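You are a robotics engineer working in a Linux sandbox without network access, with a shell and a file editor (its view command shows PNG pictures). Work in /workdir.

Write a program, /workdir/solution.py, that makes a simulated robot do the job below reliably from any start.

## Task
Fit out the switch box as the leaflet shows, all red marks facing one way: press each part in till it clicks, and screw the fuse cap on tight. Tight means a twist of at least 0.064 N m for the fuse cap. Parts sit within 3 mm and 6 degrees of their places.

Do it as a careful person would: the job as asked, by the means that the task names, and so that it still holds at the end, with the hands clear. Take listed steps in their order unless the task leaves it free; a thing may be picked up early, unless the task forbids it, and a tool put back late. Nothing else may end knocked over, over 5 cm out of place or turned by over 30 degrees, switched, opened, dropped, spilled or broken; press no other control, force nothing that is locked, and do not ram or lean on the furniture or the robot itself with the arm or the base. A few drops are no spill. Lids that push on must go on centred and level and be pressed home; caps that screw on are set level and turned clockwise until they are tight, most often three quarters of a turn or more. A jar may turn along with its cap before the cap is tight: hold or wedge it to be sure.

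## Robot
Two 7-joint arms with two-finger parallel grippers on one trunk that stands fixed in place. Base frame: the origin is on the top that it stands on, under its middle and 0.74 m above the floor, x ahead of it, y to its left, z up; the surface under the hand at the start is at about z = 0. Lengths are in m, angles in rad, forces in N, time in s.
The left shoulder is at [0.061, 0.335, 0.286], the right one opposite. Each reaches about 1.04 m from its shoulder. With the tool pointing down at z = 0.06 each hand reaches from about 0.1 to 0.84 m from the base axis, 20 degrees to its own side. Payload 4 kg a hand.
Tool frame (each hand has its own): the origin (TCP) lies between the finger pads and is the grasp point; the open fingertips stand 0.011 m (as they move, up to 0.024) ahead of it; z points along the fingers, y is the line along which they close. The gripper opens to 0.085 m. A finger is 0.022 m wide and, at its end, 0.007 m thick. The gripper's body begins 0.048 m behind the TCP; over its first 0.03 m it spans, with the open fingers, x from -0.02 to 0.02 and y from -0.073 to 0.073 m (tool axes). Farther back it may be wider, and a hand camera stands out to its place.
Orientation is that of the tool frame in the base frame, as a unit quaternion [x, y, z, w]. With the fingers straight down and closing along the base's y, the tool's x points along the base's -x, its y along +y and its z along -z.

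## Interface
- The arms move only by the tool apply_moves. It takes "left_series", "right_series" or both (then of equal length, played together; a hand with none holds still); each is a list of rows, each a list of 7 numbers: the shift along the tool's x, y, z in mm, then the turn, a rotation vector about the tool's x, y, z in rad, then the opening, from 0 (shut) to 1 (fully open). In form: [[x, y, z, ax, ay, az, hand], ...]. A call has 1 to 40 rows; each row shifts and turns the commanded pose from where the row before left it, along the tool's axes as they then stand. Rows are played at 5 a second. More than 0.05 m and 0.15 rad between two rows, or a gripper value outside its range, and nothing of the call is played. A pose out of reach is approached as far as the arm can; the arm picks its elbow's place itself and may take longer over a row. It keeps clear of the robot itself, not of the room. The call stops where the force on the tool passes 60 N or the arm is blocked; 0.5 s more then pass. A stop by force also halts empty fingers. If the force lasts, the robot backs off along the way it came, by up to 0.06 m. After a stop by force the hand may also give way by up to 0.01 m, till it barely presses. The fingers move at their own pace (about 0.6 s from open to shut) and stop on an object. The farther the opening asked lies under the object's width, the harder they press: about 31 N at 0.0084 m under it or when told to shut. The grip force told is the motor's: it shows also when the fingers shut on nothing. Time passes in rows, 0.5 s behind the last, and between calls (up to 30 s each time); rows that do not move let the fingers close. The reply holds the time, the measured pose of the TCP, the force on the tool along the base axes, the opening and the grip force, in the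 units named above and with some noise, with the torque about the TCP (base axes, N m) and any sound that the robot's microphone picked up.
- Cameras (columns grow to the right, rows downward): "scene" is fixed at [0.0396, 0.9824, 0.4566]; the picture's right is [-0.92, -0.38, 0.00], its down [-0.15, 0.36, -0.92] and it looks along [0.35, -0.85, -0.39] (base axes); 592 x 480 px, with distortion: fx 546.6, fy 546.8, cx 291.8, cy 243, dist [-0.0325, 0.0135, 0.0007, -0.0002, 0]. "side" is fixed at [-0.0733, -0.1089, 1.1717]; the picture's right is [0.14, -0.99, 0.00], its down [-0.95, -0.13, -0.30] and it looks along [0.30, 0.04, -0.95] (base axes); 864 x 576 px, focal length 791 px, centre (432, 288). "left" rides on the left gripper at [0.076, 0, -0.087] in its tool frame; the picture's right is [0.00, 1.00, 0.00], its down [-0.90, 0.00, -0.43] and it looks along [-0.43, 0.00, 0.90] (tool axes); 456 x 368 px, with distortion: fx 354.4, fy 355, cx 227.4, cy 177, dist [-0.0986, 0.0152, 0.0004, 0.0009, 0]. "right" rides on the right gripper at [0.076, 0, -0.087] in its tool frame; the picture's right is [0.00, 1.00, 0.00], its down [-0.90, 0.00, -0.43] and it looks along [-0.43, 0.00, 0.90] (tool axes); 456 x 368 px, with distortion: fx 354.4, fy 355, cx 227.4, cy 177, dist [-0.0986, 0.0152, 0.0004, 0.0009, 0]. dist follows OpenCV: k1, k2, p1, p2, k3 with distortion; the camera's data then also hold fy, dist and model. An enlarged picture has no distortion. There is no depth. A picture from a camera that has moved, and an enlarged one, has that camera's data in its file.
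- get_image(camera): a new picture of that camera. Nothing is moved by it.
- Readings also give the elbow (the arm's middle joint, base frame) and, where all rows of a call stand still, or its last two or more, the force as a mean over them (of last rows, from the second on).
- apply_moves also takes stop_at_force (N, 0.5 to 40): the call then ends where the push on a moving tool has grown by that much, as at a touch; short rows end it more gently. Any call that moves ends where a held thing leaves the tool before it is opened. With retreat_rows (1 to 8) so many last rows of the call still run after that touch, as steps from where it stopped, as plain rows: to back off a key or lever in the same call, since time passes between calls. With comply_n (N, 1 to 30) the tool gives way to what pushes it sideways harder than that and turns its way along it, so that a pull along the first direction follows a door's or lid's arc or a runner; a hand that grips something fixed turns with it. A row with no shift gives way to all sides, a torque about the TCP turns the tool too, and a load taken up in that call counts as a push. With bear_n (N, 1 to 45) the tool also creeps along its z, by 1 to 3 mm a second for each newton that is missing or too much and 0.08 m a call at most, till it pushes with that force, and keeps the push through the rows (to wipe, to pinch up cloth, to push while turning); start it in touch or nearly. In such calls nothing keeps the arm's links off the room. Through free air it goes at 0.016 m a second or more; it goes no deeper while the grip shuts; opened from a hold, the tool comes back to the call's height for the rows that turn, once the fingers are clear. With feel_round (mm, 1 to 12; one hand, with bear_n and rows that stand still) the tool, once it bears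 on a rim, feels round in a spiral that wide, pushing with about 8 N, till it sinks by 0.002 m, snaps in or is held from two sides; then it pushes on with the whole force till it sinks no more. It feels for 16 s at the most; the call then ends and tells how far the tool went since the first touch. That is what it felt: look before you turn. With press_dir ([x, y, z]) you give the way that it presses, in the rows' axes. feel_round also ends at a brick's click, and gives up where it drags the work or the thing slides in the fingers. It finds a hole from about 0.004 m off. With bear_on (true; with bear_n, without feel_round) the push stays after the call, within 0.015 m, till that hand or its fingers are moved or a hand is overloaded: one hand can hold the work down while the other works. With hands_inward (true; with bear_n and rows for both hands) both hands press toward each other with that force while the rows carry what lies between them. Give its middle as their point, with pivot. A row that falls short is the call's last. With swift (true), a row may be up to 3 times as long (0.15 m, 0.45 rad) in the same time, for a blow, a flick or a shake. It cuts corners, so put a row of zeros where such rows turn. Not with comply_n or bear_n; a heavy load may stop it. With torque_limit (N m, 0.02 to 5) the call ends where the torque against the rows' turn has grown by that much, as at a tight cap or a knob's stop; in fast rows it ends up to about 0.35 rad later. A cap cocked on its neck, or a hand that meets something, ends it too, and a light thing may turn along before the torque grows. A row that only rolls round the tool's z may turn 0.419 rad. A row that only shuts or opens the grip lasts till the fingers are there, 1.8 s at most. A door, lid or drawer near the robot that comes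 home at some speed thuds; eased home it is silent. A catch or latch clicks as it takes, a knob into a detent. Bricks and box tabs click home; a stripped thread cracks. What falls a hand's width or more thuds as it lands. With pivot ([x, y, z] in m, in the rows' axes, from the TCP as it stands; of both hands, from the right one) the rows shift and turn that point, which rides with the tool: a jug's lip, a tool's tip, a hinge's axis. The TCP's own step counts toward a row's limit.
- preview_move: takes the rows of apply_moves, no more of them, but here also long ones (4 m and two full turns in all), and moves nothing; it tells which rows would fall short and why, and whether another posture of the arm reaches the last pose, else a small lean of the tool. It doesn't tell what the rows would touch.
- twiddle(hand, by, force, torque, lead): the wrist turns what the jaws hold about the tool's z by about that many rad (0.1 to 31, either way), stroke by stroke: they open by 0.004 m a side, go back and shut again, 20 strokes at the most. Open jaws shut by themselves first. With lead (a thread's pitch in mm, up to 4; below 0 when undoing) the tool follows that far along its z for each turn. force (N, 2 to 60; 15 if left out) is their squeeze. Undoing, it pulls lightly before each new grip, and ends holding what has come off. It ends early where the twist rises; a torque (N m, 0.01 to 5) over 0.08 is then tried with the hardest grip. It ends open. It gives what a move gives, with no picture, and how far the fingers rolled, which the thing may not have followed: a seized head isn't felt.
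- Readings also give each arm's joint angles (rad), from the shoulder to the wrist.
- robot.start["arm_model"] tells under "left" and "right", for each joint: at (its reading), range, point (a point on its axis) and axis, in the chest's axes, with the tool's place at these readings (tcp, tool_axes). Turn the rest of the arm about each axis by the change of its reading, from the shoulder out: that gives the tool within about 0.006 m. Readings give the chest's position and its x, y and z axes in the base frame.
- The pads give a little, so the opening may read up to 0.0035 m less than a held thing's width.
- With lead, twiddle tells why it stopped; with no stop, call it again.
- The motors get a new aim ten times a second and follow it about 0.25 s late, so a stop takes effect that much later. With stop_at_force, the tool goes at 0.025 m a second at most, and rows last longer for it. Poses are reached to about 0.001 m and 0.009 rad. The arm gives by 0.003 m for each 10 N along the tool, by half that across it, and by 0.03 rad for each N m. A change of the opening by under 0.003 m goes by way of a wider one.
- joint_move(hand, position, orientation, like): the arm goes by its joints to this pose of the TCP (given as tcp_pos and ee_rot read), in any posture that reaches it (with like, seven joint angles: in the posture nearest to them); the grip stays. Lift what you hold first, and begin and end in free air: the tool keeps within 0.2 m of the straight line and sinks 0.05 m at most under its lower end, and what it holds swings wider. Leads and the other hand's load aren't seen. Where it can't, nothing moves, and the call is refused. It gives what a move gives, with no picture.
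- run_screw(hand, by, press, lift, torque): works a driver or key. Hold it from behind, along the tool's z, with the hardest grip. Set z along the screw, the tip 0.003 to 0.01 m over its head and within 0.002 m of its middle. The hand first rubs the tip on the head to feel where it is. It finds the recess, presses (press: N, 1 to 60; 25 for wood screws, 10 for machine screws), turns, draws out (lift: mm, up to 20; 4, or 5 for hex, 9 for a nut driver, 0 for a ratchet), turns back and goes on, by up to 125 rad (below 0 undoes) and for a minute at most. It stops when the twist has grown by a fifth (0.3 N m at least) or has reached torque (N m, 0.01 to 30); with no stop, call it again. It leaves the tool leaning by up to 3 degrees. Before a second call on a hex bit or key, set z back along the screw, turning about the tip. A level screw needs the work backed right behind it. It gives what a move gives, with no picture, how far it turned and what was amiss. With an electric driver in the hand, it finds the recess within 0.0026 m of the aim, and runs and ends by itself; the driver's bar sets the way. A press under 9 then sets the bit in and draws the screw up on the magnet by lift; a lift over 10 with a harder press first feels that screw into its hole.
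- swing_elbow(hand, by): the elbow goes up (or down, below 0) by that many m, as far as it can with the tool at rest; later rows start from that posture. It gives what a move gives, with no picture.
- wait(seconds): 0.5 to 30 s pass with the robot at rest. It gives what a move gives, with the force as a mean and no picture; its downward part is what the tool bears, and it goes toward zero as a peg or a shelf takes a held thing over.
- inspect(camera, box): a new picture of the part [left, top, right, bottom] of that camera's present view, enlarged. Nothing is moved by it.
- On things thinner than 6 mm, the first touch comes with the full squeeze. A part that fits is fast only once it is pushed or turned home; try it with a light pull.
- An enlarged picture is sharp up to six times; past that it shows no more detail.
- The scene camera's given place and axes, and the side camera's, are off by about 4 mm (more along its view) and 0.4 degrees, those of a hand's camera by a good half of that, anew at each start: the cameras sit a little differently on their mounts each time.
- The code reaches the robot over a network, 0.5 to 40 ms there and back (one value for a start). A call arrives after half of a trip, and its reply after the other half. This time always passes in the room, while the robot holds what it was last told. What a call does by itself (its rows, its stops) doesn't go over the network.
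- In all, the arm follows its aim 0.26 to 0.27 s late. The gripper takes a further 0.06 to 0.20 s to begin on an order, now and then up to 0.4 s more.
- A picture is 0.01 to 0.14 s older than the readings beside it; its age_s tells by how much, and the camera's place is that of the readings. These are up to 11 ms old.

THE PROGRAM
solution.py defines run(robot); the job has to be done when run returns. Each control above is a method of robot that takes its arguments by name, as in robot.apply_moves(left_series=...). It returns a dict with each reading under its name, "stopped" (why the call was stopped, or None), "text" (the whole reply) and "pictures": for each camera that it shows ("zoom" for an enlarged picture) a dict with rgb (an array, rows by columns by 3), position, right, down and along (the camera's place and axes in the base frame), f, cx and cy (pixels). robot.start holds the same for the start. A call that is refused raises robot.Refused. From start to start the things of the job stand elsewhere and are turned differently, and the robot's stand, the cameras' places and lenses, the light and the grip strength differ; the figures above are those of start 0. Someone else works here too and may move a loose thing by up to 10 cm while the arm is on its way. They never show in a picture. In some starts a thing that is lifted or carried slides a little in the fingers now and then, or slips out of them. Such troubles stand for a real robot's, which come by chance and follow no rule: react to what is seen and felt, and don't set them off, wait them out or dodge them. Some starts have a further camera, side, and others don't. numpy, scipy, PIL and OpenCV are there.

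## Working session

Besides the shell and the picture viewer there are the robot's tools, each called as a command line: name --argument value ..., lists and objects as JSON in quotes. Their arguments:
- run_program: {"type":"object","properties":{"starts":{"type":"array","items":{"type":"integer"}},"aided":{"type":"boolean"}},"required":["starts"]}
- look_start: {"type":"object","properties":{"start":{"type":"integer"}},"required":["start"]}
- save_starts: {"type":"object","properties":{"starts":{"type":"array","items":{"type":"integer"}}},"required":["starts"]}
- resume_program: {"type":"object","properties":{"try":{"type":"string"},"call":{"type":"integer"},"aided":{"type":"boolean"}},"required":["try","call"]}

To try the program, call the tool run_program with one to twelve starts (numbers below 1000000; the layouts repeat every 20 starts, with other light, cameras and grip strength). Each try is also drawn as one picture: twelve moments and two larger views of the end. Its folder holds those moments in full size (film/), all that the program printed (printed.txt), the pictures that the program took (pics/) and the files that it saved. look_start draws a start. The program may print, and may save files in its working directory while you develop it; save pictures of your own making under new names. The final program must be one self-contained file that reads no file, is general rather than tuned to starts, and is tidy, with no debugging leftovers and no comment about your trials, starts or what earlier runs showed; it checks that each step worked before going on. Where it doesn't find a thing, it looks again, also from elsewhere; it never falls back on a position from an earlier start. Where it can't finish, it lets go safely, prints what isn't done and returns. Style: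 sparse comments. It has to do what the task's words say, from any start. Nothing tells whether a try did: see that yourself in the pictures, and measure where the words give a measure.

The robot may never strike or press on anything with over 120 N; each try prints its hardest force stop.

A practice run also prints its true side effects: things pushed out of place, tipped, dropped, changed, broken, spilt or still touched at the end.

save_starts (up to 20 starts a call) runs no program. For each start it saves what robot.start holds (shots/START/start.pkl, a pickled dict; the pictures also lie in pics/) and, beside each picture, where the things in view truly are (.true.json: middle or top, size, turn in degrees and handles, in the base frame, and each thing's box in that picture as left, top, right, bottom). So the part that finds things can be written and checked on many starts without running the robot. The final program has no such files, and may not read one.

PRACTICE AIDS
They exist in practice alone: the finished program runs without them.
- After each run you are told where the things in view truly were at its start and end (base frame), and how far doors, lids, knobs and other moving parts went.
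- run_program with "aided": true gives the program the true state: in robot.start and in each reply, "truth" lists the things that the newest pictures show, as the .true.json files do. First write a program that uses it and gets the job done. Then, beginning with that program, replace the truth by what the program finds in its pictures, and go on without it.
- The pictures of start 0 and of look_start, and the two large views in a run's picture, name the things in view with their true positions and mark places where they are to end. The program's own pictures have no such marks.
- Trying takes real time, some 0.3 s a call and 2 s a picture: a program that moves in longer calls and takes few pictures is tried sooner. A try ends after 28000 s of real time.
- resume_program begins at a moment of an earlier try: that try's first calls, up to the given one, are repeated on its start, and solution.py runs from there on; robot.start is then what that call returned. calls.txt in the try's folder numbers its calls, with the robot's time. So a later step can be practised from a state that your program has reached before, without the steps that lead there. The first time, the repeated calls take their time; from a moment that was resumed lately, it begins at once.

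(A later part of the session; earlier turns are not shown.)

```bash
cd /workdir; ls; wc -l src/*.py; cat my/mk.sh; diff -rq src my/src_v10; ls my | tr '\n' ' '
```

```text
my
pics
runs
shots
solution.py
src
start0
   138 src/arm.py
   174 src/find.py
   377 src/geom.py
    33 src/hand.py
   321 src/job.py
    55 src/kin.py
    70 src/parts.py
   175 src/plan.py
   170 src/room.py
   363 src/scout.py
   150 src/see.py
  2026 total
#!/bin/bash
# mk.sh [dev] [out]: builds solution.py
cd /workdir; python3 - "$@" <<'P'
import re,sys
parts=[re.sub(r'(?m)^from (geom|kin|parts|find|hand|see|arm|room|plan|scout) import \*\n','',open(f'src/{m}.py').read()).strip('\n') for m in 'geom parts find hand see kin arm room plan scout job'.split()]
s='\n\n\n'.join(parts)+'\n'
if sys.argv[1:2]==['dev']: s+=open('my/devtail.py').read()
open(sys.argv[2] if sys.argv[2:] else 'solution.py','w').write(s)
P
Files src/find.py and my/src_v10/find.py differ
Files src/geom.py and my/src_v10/geom.py differ
Files src/parts.py and my/src_v10/parts.py differ
Files src/scout.py and my/src_v10/scout.py differ
NOTES.md a.txt b.txt big.pkl colours.pkl data.py dev.py devtail.py e1.py e2.py e3.py e4.py e5.py e6.py ed.py exp1.py exp10.py exp11.py exp12.py exp13.py exp2.py exp3.py exp4.py exp5.py exp6.py exp7.py exp8.py exp9.py explib.py explib2.py gains.pkl heard.py held.py lg.sh m1.png m2.png maps.py mk.sh mont.py mounts.pkl odds paints.pkl rec.py replay.py seed sn.py snap.py snaps sol_v7_dev.py src_v0 src_v1 src_v10 src_v2 src_v3 src_v4_before src_v5 src_v6 src_v7 src_v8 src_v9 state.py states surveys t1.py t10.py t11.py t12.py t13.py t2.py t20.py t21.py t3.py t30.py t31.py t32.py t33.py t4.py t40.py t41.py t42.py t43.py t44.py t45.py t46.py t47.py t48.py t5.py t50.py t51.py t52.py t53.py t6.py t60.py t61.py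 t62.py t63.py t64.py t65.py t7.py t70.py t71.py t72.py t73.py t74.py t8.py t80.py t81.py t82.py t83.py t84.py t85.py t86.py t87.py t88.py t89.py t9.py t90.py t91.py t92.py t93.py t94.py tones.pkl truth.py ways.py 
```

```bash
cd /workdir; cat src/room.py src/scout.py
```

```text
from arm import *

HIGH = 0.125
# The robot refuses to bring its arms closer together than this.
ARMS_APART = 0.011
SHELF_DEPTH, SHELF_HEIGHT = 0.25, 0.75


def carried(T, P):
    return P @ T[..., :3, :3].swapaxes(-1, -2) + T[..., None, :3, 3]


def backed(T, distance):
    return T @ pose(p=-distance * Z)


def lifted(T, height):
    T = T.copy()
    T[..., 2, 3] += height
    return T


def aloft(T, outline):
    """The tool's poses raised till hand and load pass over all that lies on the table."""
    return lifted(T, np.maximum(HIGH - carried(T, outline)[..., 2].min(-1), 0))


def shortest(length, passable):
    """The shortest way from node 0 to node 1 by passable edges, which are only checked as needed."""
    passable = functools.lru_cache(None)(passable)
    for _ in range(400):
        way, before = [0], dijkstra(length, indices=1, return_predecessors=True)[1]
        while before[way[-1]] >= 0:
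            way.append(before[way[-1]])
        blocked = next((edge for edge in zip(way, way[1:]) if not passable(*edge)), None)
        if not blocked:
            return way if way[-1] == 1 else None
        length[blocked] = length[blocked[::-1]] = np.inf


class Room:
    """What stands where, and how the arms get about in it."""

    def __init__(self, robot):
        self.readings = dict(robot.start, clicks=0)
        self.arms = [Arm(robot, hand, self.readings) for hand in ('left', 'right')]
        self.things = [Thing('trunk', np.eye(4))] + [Thing('arm base', pose(p=arm.chain.shoulder * (X + Y))) for arm in self.arms]
        self.table, self.box, self.active = np.array([[-1.0, -1], [1, 1]]), None, self.arms[0]

    @property
    def clicks(self):
        return self.readings['clicks']

    def of(self, *kinds):
        return [thing for thing in self.things if thing.kind in kinds]

    def floor(self, p):
        return 0.004 * any(np.abs(apply(inv(tray.T), p)).max() < 0.155 for tray in self.of('tray'))

    def on_box(self, part):
        P = apply(inv(self.box.T) @ part.T, part.shape.cloud)
        return ((np.abs(P[:, :2]) < (0.095, 0.075)).all(1) & (P[:, 2] > 0.02)).any()

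    def other(self, arm):
        return self.arms[arm is self.arms[0]]

    def spare(self, arm, q, outline):
        """For each posture, the least distance from walls, tall things and the robot itself."""
        other = self.other(arm)
        balls, T = arm.body(q)
        P = np.concatenate([balls[:, 5:-2], carried(T, outline)], 1)
        r = np.r_[BALLS[5:-2, 5], np.zeros(len(outline))]
        x, y, z = np.moveaxis(P, 2, 0)
        (_, right), (back, left) = self.table
        room = [back - 0.01 - x, y - right - 0.01, left + 0.05 - y, np.maximum(back - SHELF_DEPTH - x, SHELF_HEIGHT - z), z - 0.03 + (r == 0)]
        for thing in self.of('leaflet', 'trunk'):
            room.append(thing.distance(P.reshape(-1, 3)).reshape(x.shape))
        there = other.body((other.q if other.home is None else other.home[1])[None])[0][0]
        apart = (np.linalg.norm(P[:, :, None] - there, axis=3) - BALLS[:, 5]).min(2)
        room.append(apart - ARMS_APART * (apart - r < ARMS_APART))
        room.append((np.linalg.norm(P[:, :, None] - balls[:, None, :8], axis=3) - BALLS[:8, 5]).min(2) - 0.015 + (np.arange(len(r)) < 8))
        return (np.min(room, 0) - r).min(1)

    def clearance(self, T, gap, skip=None):
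        """The least distance of the gripper at pose T from the table and the things on it."""
        hand = gripper(gap)
        points = apply(T, hand.cloud)
        least = points[:, 2].min()
        for thing in self.things:
            if thing is not skip and thing.solid and np.linalg.norm(thing.middle - T[:3, 3]) < thing.shape.radius + 0.26:
                P = apply(inv(T) @ thing.T, thing.shape.cloud)
                P = P[((P > hand.corners.min(0) - 0.01) & (P < hand.corners.max(0) + 0.01)).all(1)]
                near = points[np.linalg.norm(points - thing.middle, axis=1) < thing.shape.radius + 0.01]
                least = min(least, hand.distance(P).min(initial=1), thing.distance(near).min(initial=1))
        return least

    def passable(self, arm, a, b, outline, leeway):
        """Whether the straight way between two postures is clear, or at least not much tighter than its ends."""
        way = np.linspace(a, b, int(np.abs(b - a).max() / 0.08) + 3)
        P = carried(arm.body(way)[1], outline)
        bow, low = np.linalg.norm(P[:, 0] - np.linspace(P[0, 0], P[-1, 0], len(P)), axis=1).max(), P[..., 2].min(1)
        if bow > 0.19 or low.min() < max(min(HIGH, low[0], low[-1]) - 0.02, min(low[0], low[-1]) - 0.045):
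            return False
        spare = self.spare(arm, way, outline)
        return spare.min() > min(0.02, spare[0] - leeway, spare[-1] - leeway)

    def route(self, arm, T, refused=()):
        """A short clear way by the joints to pose T, as poses with their postures, with no leg like a refused one."""
        chain, outline, rng = arm.chain, arm.outline(), np.random.default_rng(len(arm.barred))
        ends = np.array([arm.T, T] + [lifted(end, h) for end in (arm.T, T) for h in (0.08, 0.18)])
        known, valid = chain.solve(ends)
        if not valid[1]:
            return None
        known[0], valid[0] = arm.q, True
        hubs = np.tile(chain.solve(pose(DOWN, chain.shoulder + [0.3, 0, 0.04])[None])[0], (9, 1))
        hubs[:, 0], hubs[:, 6] = np.linspace(-2, 2, 9), known[:2, 6].mean()
        for count, leeway in ((0, 0.003), (100, 0.003), (300, 0.012)):
            mixed = rng.dirichlet([1, 1, 1], count) @ [*known[:2], hubs[4]] + rng.normal(0, [0.5, 0.3, 0, 0.3, 0.1, 0.3, 0.2], (count, 7))
            q = np.r_[known[valid], hubs, np.array(arm.trail)[:count], mixed.clip(*(chain.range + [0.1, -0.1]).T)]
            poses = np.r_[ends[valid], arm.body(q[valid.sum():])[1]]
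            spare = self.spare(arm, q, outline)
            keep = (spare > 0.02) & (carried(poses, outline)[..., 2].min(1) > HIGH - 0.001)
            keep[:valid.sum()] = spare[:valid.sum()] > min(0.02, *spare[:2] - leeway)
            q, poses = q[keep], poses[keep]
            length = np.abs(q[:, None] - q).max(2) + 0.3
            for a, b in refused:
                length[np.ix_(np.abs(q - a).max(1) < 0.25, np.abs(q - b).max(1) < 0.25)] = np.inf
            way = shortest(np.maximum(length, length.T), lambda i, j: self.passable(arm, q[i], q[j], outline, leeway))
            if way:
                return [(poses[i], q[i]) for i in way[1:]]

    def rise(self, arm):
        T = aloft(arm.aim, arm.outline())
        if T[2, 3] > arm.aim[2, 3] + 0.003 and arm.line(T):
            raise Trouble(arm.readings['stopped'])

    def move(self, arm, T):
        self.rise(arm)
        refused = []
        while len(refused) < 7 and (way := self.route(arm, T, refused)):
            try:
                for stop, q in way:
                    arm.go(stop, q)
                return
            except Refusal:
                refused.append((arm.q, q))
        arm.barred.append(arm.chain.solve(T[None])[0][0])
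        raise Trouble('no clear way')

    def park(self, arm):
        if arm.home is not None and np.abs(arm.q - arm.home[1]).max() > 0.1:
            self.move(arm, arm.home[0])

    def travel(self, arm, T):
        """Brings the tool to T from above, with the other arm out of the way."""
        self.park(self.other(arm))
        self.active = arm
        above = aloft(T, arm.outline())
        self.move(arm, above)
        if above[2, 3] > T[2, 3] + 0.001:
            arm.go(T)

    def choose_homes(self):
        for arm, side in zip(self.arms, (1, -1)):
            R = rot(Z, side * np.linspace(0, 1.6, 17))
            T = np.array([pose(turn @ rot(Z, np.pi) @ DOWN, arm.chain.shoulder + turn @ [0.26, 0, 0.04]) for turn in R])
            q, valid = arm.chain.solve(T)
            away = np.minimum(np.linalg.norm(T[:, :2, 3] - self.box.middle[:2], axis=1), 0.5) - 0.001 * np.arange(len(T))
            k = np.argmax(away - 10 * np.maximum(0.04 - self.spare(arm, q, arm.outline()), 0) - 10 * ~valid)
            arm.home = T[k], q[k]
from plan import *

LOOKS = 40
BOX_TOP = 0.042
# Heights at which a fallen part may rest on the box and on the rack.
TOPS = {'box': (0.03, 0.045), 'rack': (0.006, 0.023)}
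# Heights at which ground must be seen free to count as bare: some parts stand on thin pins.
LEVELS = (0.004, 0.022)


def cells(P):
    return tuple(np.moveaxis(((P - GROUND[0, 0]) / CELL)[..., :2].round().astype(int).clip(0, np.array(GROUND.shape[:2]) - 1), -1, 0))


def around(p, radius):
    return p + np.concatenate([level(ring(r, 12), 0) for r in np.arange(0, radius, 0.004)])


class Scout:
    """Finds things with the hand cameras and keeps track of them."""

    def __init__(self, room):
        self.room, self.wanted, self.box_used = room, dict(PARTS), False
        self.doubt()

    def doubt(self, spot=None):
        """Forgets which ground was seen bare, so that it is looked over anew, first round the spot."""
        self.clear = np.zeros((*GROUND.shape[:2], len(LEVELS)), bool)
        self.odd, self.interest = np.zeros(GROUND.shape[:2], np.float32), np.ones(GROUND.shape[:2], np.float32)
        self.top_views = collections.defaultdict(list)
        if spot is not None:
            self.odd += np.exp(-np.linalg.norm(GROUND - spot * (X + Y), axis=2) / 0.08)

    def look(self, arm, P=None, pad=0, at=None):
        """A picture in which all known things but the one looked at count as being in the way."""
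        view = arm.picture(P, pad)
        others = [thing for thing in self.room.things + [arm.held] if thing and thing is not at and thing.solid]
        view.blockers = [(gripper(arm.gap, False), arm.T, 0.001)] + [(thing.shape, thing.T, -0.0005) for thing in others]
        for shape, T, _ in view.blockers[:1] + [(t.shape, t.T, 0) for t in others if t.kind in ('trunk', 'arm base') or t is arm.held]:
            view.open[view.cover(shape, T, int(view.f / 100))] = 0
        if self.box_used and at is not self.room.box:
            view.account_for(self.room.box.shape, self.room.box.T)
        return view

    def visit(self, spot, distance, arms=None, eyes=()):
        """Brings a camera to where it sees the spot well, from another side than the given eyes."""
        room, found, tries = self.room, [], 0
        for arm in arms or room.arms:
            if not arm.held:
                arm.grip(WIDEST)
        R = np.array([rot(Z, turn) @ rot(Y, lean) @ DOWN for turn in np.arange(24) * np.pi / 12 for lean in (0, 0.25, -0.25)])
        for arm in arms or room.arms:
            for far in (1, 1.25, 1.6):
                T = np.array([pose(r, spot - r @ (arm.camera[:3, 3] + arm.camera[:3, 2] * distance * far)) for r in R])
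                T = aloft(T, arm.outline())
                q, valid = arm.chain.solve(T)
                eye = (T @ arm.camera)[:, :3, 3]
                cost = 0.3 * np.abs(q - arm.q).max(1) + 4 * np.arccos(-T[:, 2, 2].clip(-1, 1)) + 3 * (far - 1) + (arm is not room.active)
                cost += 5 * max(np.linalg.norm(spot[:2] - arm.chain.shoulder[:2]) - 0.55, 0)
                cost += sum(3 * np.maximum(unit((eye - spot)[:, :2]) @ unit((other - spot)[:2]), 0) for other in eyes)
                found += [(cost[i], arm, T[i], q[i], eye[i]) for i in np.flatnonzero(valid)]
        target = spot + level(ring(0.03, 6), 0.01)
        for i, (cost, arm, T, q, eye) in enumerate(found):
            hidden = sum(t.shape.hides(apply(inv(t.T), target), apply(inv(t.T), eye)).mean() for t in room.of('leaflet', 'trunk', 'arm base'))
            found[i] = cost + 8 * hidden, arm, T, q
        for _, arm, T, q in sorted(found, key=lambda option: option[0]):
            if room.spare(arm, q[None], arm.outline())[0] > 0.025:
                try:
                    room.travel(arm, T)
                    return arm
                except Trouble:
                    tries += 1
                    if tries > 3:
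                        raise
        raise Trouble('no place to look from')

    def look_round(self, arm, y):
        """Pictures all round from high over one side of the table, roughly balanced for colour."""
        T, views = np.array([pose(R @ DOWN, (0.3, y, 0.36)) for R in rot(Z, np.arange(5) * np.pi / 2.5)]), []
        q, valid = arm.chain.solve(T)
        for i in np.argsort(-q[:, 6] * arm.q[6]):
            if valid[i] and self.room.route(arm, T[i]):
                self.room.move(arm, T[i])
                views.append(self.look(arm))
        arm.gain = WOOD_COLOUR / wood_colour(views)
        for view in views:
            view.correct(arm.mount, arm.gain)
        return views

    def follow_table(self, arm, views):
        """Adds pictures of the table's end on the arm's side, for as long as the table proves to go on."""
        room, end = self.room, int(arm.hand == 'left')
        for _ in range(3):
            y = room.table[end, 1]
            with contextlib.suppress(Trouble):
                views.append(self.look(self.visit(np.array([0.3, y, 0]), 0.42, [arm])))
            room.table = find_table(views)[0]
            if abs(room.table[end, 1] - y) < 0.03:
                break

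    def survey(self):
        """Looks all round with both hands and finds the table, the leaflet, the box and the trays."""
        room = self.room
        room.things = room.of('trunk', 'arm base')
        for arm in room.arms:
            arm.line(lifted(arm.T, 0.36 - arm.T[2, 3]))
        views = {arm: self.look_round(arm, y) for arm, y in zip(room.arms, (0.28, -0.25))}
        every = sum(views.values(), [])
        room.table, top = find_table(every)
        leaflet = Thing('leaflet', find_leaflet(every, room.table, top))
        room.box = Thing('box', find_box(SHAPES['box'], every, GROUND[::5, ::5][self.inside(GROUND[::5, ::5])]))
        room.things += [leaflet, room.box]
        room.choose_homes()
        for arm in room.arms[::-1]:
            self.calibrate(arm)
            for view in views[arm]:
                view.correct(arm.mount, arm.gain)
            self.follow_table(arm, every)
        room.choose_homes()
        leaflet.T = refine(leaflet.shape, every, leaflet.T, FLAT, (8, 5, 3, 2))
        room.things += [Thing('tray', T) for T in find_trays(every)]
        if room.of('tray'):
            T = np.array([tray.T @ pose(R, 0.004 * Z) for tray in room.of('tray') for R in rot(Z, np.arange(4) * np.pi / 2)])
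            rack = refine(SHAPES['rack'], every, search(SHAPES['rack'], every, T, 0.006, True, 2)[0][0], FLAT)
            room.things.append(Thing('rack', rack))
        self.expect()
        for view in every:
            self.note(view)

    def expect(self):
        """Supposes missing parts that are hard to spot to be at their places on the rack."""
        for rack, (kind, at) in itertools.product(self.room.of('rack'), RACK_PLACES):
            guess = Thing(kind, rack.T @ pose(p=np.multiply(at, MM)), 0.6)
            if kind in self.missing() and all(np.linalg.norm(part.middle - guess.middle) > 0.03 for part in self.room.of(kind)):
                self.room.things.append(guess)

    def calibrate(self, arm):
        """Measures how the arm's camera sits on its mount and how it shows colours, by the box seen from all sides."""
        box = self.room.box
        for least in (0.6, 0.55, 0.5, BOX_SEEN):
            views = []
            for distance in (0.42, 0.3, 0.42, 0.3):
                self.visit(box.middle, distance, [arm], [view.eye for view in views])
                views.append(self.look(arm, box.corners, 0.015, box))
            T, mount = calibrate(box.shape, views, box.T, FLAT)
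            T = max(T, T @ pose(rot(Z, np.pi)), key=lambda T: support(box.shape, views, T, MM))
            if min(support(box.shape, [view], T)[0] for view in views) > least:
                box.T, arm.mount, arm.gain = T, mount, BOX_COLOUR / top_colour(box.shape, views, T)
                return
            self.find_box(arm)
        raise Trouble('the box was not made out')

    def find_box(self, arm):
        box, eyes = self.room.box, []
        for _ in range(3):
            self.visit(box.middle, 0.42, [arm], eyes)
            view = self.look(arm, at=box)
            eyes.append(view.eye)
            T = find_box(box.shape, [view], GROUND[::3, ::3][np.linalg.norm(GROUND[::3, ::3] - box.middle, axis=2) < 0.2])
            if support(box.shape, [view], T, 0.002)[0] > BOX_SEEN:
                box.T = T
                return self.room.choose_homes()
        raise Trouble('the box was not found')

    def track_box(self, arm):
        """Measures where the box stands now; finds it anew, from higher up, if it has been moved."""
        box = self.room.box
        view = self.look(arm, at=box)
        T = refine(box.shape, [view], box.T, (0.003, 0.003, 1e-4, 1e-4, 1e-4, 0.01))
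        there = support(box.shape, [view], T)[0] > BOX_SEEN
        if there:
            box.T = T
        else:
            self.find_box(arm)
        return there

    def inside(self, P, margin=0.02):
        return ((P[..., :2] > self.room.table[0] + margin) & (P[..., :2] < self.room.table[1] - margin)).all(-1)

    def missing(self):
        return [kind for kind, count in self.wanted.items() if sum(part.sure for part in self.room.of(kind)) < count]

    def kinds(self, framing):
        """What an unknown thing may be. The fuse is too plain to be looked for unless it is missing."""
        return [kind for kind, count in self.wanted.items()
                if count and (kind == 'frame') == framing and not (kind == 'fuse' and self.room.of(kind))]

    def fresh(self, view, framing):
        """The patches in the view that nothing known explains and where no other view showed bare ground."""
        on_table = self.inside(view.ground(np.dstack(np.indices(view.open.shape, float)[::-1]), 0.015), 0.012)
        for P in blobs(view, unclaimed(view, self.room.things) & on_table, framing):
            inside = self.inside(P)
            if inside.mean() > 0.5:
                covered = [np.unique(np.c_[cells(view.ground(view.project(P[inside]), z))], axis=0) for z in LEVELS]
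                if framing or any((~self.clear[(*covered[k].T, k)]).sum() > 2 for k in range(len(LEVELS))):
                    yield P[inside]

    def note(self, view):
        """Marks the ground that shows bare or odd, and drops parts that prove not to be there."""
        ground = bare(view) & (view.open > 0)
        for part in self.room.of(*PARTS):
            if part.kind not in ('frame', 'fuse') and view.pick(ground, apply(part.T, part.shape.spot)).mean() > 0.75:
                self.forget(part)
        size = int(0.005 * view.f / view.eye[2]) | 1
        self.clear |= view.pick(cv2.erode(np.uint8(ground), np.ones((size, size))), GROUND[:, :, None] + np.outer(LEVELS, Z)) > 0
        for P in self.fresh(view, False):
            self.odd[cells(P)] = 1

    def forget(self, part):
        if part in self.room.things:
            self.room.things.remove(part)
        if part.sure:
            self.doubt(part.middle)
        else:
            self.clear[np.linalg.norm(GROUND - part.middle * (X + Y), axis=2) < 0.025] = True

    def settled(self, part):
        """The part set level on what it rests on, if it stands or is a fuse that lies."""
        view, shape, floor, found = part.views[-1], part.shape, self.room.floor(part.middle), []
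        if part.kind in ('fuse', 'frame') and part.T[:3, 2] @ (2 * Z - unit(part.middle)) < 0:
            part.T = overturned(shape, part.T)
        R = rot(Z, np.arctan2(part.T[1, 0], part.T[0, 0]))
        if part.kind == 'fuse' and not part.upright:
            x, y, _ = np.diff(view.ground(view.project(apply(part.T, np.outer([0, 2], shape.middle))), part.middle[2]), axis=0)[0]
            R = rot(Z, np.arctan2(y, x)) @ rot(Y, np.pi / 2)
        height = np.ptp(shape.corners @ R[2]) / 2
        for z in (0.054, 0.042, 0.023, 0.011, 0.004, 0) if part.upright or part.kind == 'fuse' else ():
            T = pose(R, view.ground(view.project(part.middle), z + height) - R @ shape.middle)
            foot = apply(T, shape.cloud[shape.cloud @ R[2] + T[2, 3] < z + MM])
            borne = any(((t.distance(foot - MM * Z) < 0) & (t.distance(foot + MM * Z) > 0)).any() for t in self.room.of('tray', 'rack', 'box'))
            if abs(z + height - part.middle[2]) < 0.012 and (borne or z == floor):
                found.append(judged(part.kind, T, part.views, FLAT))
        low = part.corners[:, 2].min() - floor
        if not found and len(part.views) == 1 and abs(low) < 0.008:
            part.T = shifted(part.T, view.ground(view.project(part.middle), part.middle[2] - low) - part.middle)
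        part = next((thing for thing in found if thing.fit > max(t.fit for t in found + [part] * int(low > 0)) - 0.06), part)
        if part.kind == 'knob':
            part.T = part.T @ pose(rot(Z, stripe(part.T, view)))
        return part

    def make_out(self, views, P, kinds, earlier=(), floors=(0.002,), base=None):
        """The part at the points P that is neither a known thing nor a piece of the box or other base, if there is one."""
        view, box, base = views[-1], self.room.box, base or self.room.box
        depth = np.linalg.norm(P - view.eye, axis=1).max() + 0.05
        baseless = unclaimed(view, [thing for thing in self.room.things if thing is not base and thing.distance(view.eye[None])[0] < depth])
        free = baseless & unclaimed(view, [base])

        def new(kind, T):
            P, share = skin(SHAPES[kind], T, view)
            on_top = (view.pick(baseless, P) & (P[:, 2] > BOX_TOP * (base is box)) & (base.distance(P) > 0)) @ share > 0.4
            least = 0 if kind == 'fuse holder' else 0.1  # It is as dark as the empty slots.
            return view.pick(free, P) @ share > 0.3 or on_top and np.mean([novelty(SHAPES[kind], v, T) for v in views]) > least

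        part = identify(views, P, kinds, new, earlier, floors)
        if not part or any(leaflet.distance(part.middle[None])[0] < 0.018 for leaflet in self.room.of('leaflet')):
            return None
        if box.distance(part.middle[None] * (X + Y) + 0.02 * Z)[0] > 0 or new(part.kind, part.T):
            return self.settled(part)

    def scan_top(self, base):
        """Looks for a missing part on the box or the rack, with the help of the last looks at it."""
        views = list(filter(None, self.top_views[base]))
        self.top_views[base].append(None)
        arm = self.visit(base.middle + 0.03 * Z, 0.32, eyes=[view.eye for view in views])
        if base.kind != 'box' or self.track_box(arm):
            view = self.top_views[base][-1] = self.look(arm, base.corners, 0.02)
            view.account_for(base.shape, base.T)
            x, y, _ = np.ogrid[tuple(slice(low, high, 0.003) for low, high in np.sort(base.shape.corners, axis=0)[[0, -1]].T)]
            P = apply(base.T, np.dstack(np.broadcast_arrays(x, y, TOPS[base.kind][-1])).reshape(-1, 3))
            part = self.make_out(views[-2:] + [view], P, self.missing(), (), TOPS[base.kind], base)
            self.room.things += [part] if part and part.fit > 0.5 else []
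        self.scan(arm)

    def scan(self, arm):
        """Looks at the ground under the camera and, while parts are missing, makes out whatever is new on it."""
        room, view = self.room, self.look(arm)
        self.note(view)
        whole = cv2.erode(np.uint8(~view.cover(*view.blockers[0][:2], int(view.f / 100))), np.ones((9, 9)), borderValue=0)
        self.interest[view.pick(cv2.erode(whole * view.open, np.ones((45, 45)), borderValue=0), GROUND) > 0] *= 0.2
        for framing in (True, False):
            for P in self.fresh(view, framing):
                if not set(self.missing()) & set(self.kinds(framing)) or not framing and not view.pick(whole, P).all():
                    continue
                close, area = view if framing else self.look(arm, P, 0.03), view.scale(P.mean(0)) ** -2
                for _ in range(3):
                    part = self.make_out([close], P, self.kinds(framing))
                    if not part or part.fit < 0.45:
                        break
                    room.things.append(part)
                    P = P[~close.pick(close.cover(part.shape, part.T, int(close.f / 150)), P)]
                    if not part.solid or len(P) * area < (300 if framing else 100) * MM ** 2:
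                        break

    def examine(self, arm, part):
        """Looks closely at a part and puts what is really there in its place, if anything is."""
        view, framing = self.look(arm, part.corners, 0.02, part), part.kind == 'frame'
        self.room.things.remove(part)
        raised = part.corners[:, 2].min() > 0.02
        P = apply(part.T, part.shape.spot) if framing else around(part.middle, 0.025 if raised else 0.015)
        floors = (0.03, BOX_TOP + 0.002, 0.056) if raised else (0.002,)
        seen = self.make_out([view], P, self.kinds(framing), [part], floors)
        if part.views and (raised if not seen else not seen.sure or seen.upright != part.upright):
            both = self.make_out(part.views[-2:] + [view], P, self.kinds(framing), [part, seen or part], floors)
            if not both or both.fit > min((seen or both).fit - 0.1, 0.62) and verdict(both.shape, [view], both.T)[0] > 0.5:
                seen = both
        if not seen or seen.fit < 0.52:
            self.forget(part)
            return None
        if seen.kind == part.kind:
            if seen.kind == 'fuse' and seen.T[:3, 2] @ part.T[:3, 2] < 0:
                seen.T = overturned(seen.shape, seen.T)
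            rounded = seen.kind in ROUND and (seen.kind != 'knob' or seen.T[2, 2] < 0.9)
            seen.T = min(twins(seen.shape, seen.T, rounded), key=lambda T: np.abs(T - part.T).sum())
            seen.sure |= part.sure and seen.fit > 0.8 and seen.T[:3, 2] @ part.T[:3, 2] > 0.9
        seen.failed, seen.looks, seen.inverted = part.failed, part.looks, part.inverted
        self.room.things.append(seen)
        return seen

    def unknown(self):
        """For each ground cell, how much it is worth a look."""
        unknown = np.uint8(self.inside(GROUND) & ~self.clear.all(2))
        for thing in self.room.things:
            if thing.kind != 'tray':
                for points, _ in thing.shape.solids:
                    hull = cv2.convexHull(np.int32(cells(apply(thing.T, points * MM))[::-1]).T.copy())
                    cv2.polylines(cv2.fillConvexPoly(unknown, hull, 0), [hull], True, 0, 5)
        return cv2.morphologyEx(unknown, cv2.MORPH_OPEN, np.ones((2, 2))) * self.interest

    def look_on(self):
        """Takes the most telling look: at a doubtful part, else at odd or unseen ground. If none is left, doubts all."""
        room, missing, unknown = self.room, self.missing(), self.unknown()
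        odd, unseen = (cv2.GaussianBlur(m, (0, 0), 6) * 72 * np.pi for m in (unknown * self.odd, unknown))
        unsure = [part for part in room.of(*PARTS) if not part.sure and part.looks < 4]
        part = max(unsure, key=lambda part: part.fit + 0.2 * (part.kind in missing), default=None)
        bases = [base for base in room.of(*TOPS) if len(self.top_views[base])
                 < sum((self.odd[cells(base.middle)] > (0.08 if base is room.box else 0.3), odd.max() < 5, unseen.max() < 5))]
        if part and (odd.max() < 5 or part.kind in missing):
            part.looks += 1
            arm = self.visit(part.middle, 0.3 if part.kind == 'frame' else 0.25, eyes=[view.eye for view in part.views])
            self.examine(arm, part)
            self.scan(arm)
        elif self.box_used and bases:
            self.scan_top(bases[0])
        elif unseen.max() > 5:
            spot = GROUND.reshape(-1, 3)[np.argmax(odd if odd.max() >= 5 else unseen)]
            self.interest[np.linalg.norm(GROUND - spot, axis=2) < 0.06] *= 0.3
            self.scan(self.visit(np.r_[spot[:2].clip(*room.table + [[0.12], [-0.12]]), 0], 0.34))
        else:
            room.things = [thing for thing in room.things if thing.sure]
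            for part in room.of(*PARTS):
                part.sure, part.looks = False, 0
            self.doubt()
            self.expect()

    def seek(self, kind=None):
        """Looks about till all parts are known for sure, though not for long once the given kind is."""
        for look in range(LOOKS):
            if not self.missing():
                self.room.things = [thing for thing in self.room.things if thing.sure]
            if not self.missing() or look > 8 and any(part.sure for part in self.room.of(kind)):
                return
            with contextlib.suppress(Trouble):
                self.look_on()
```

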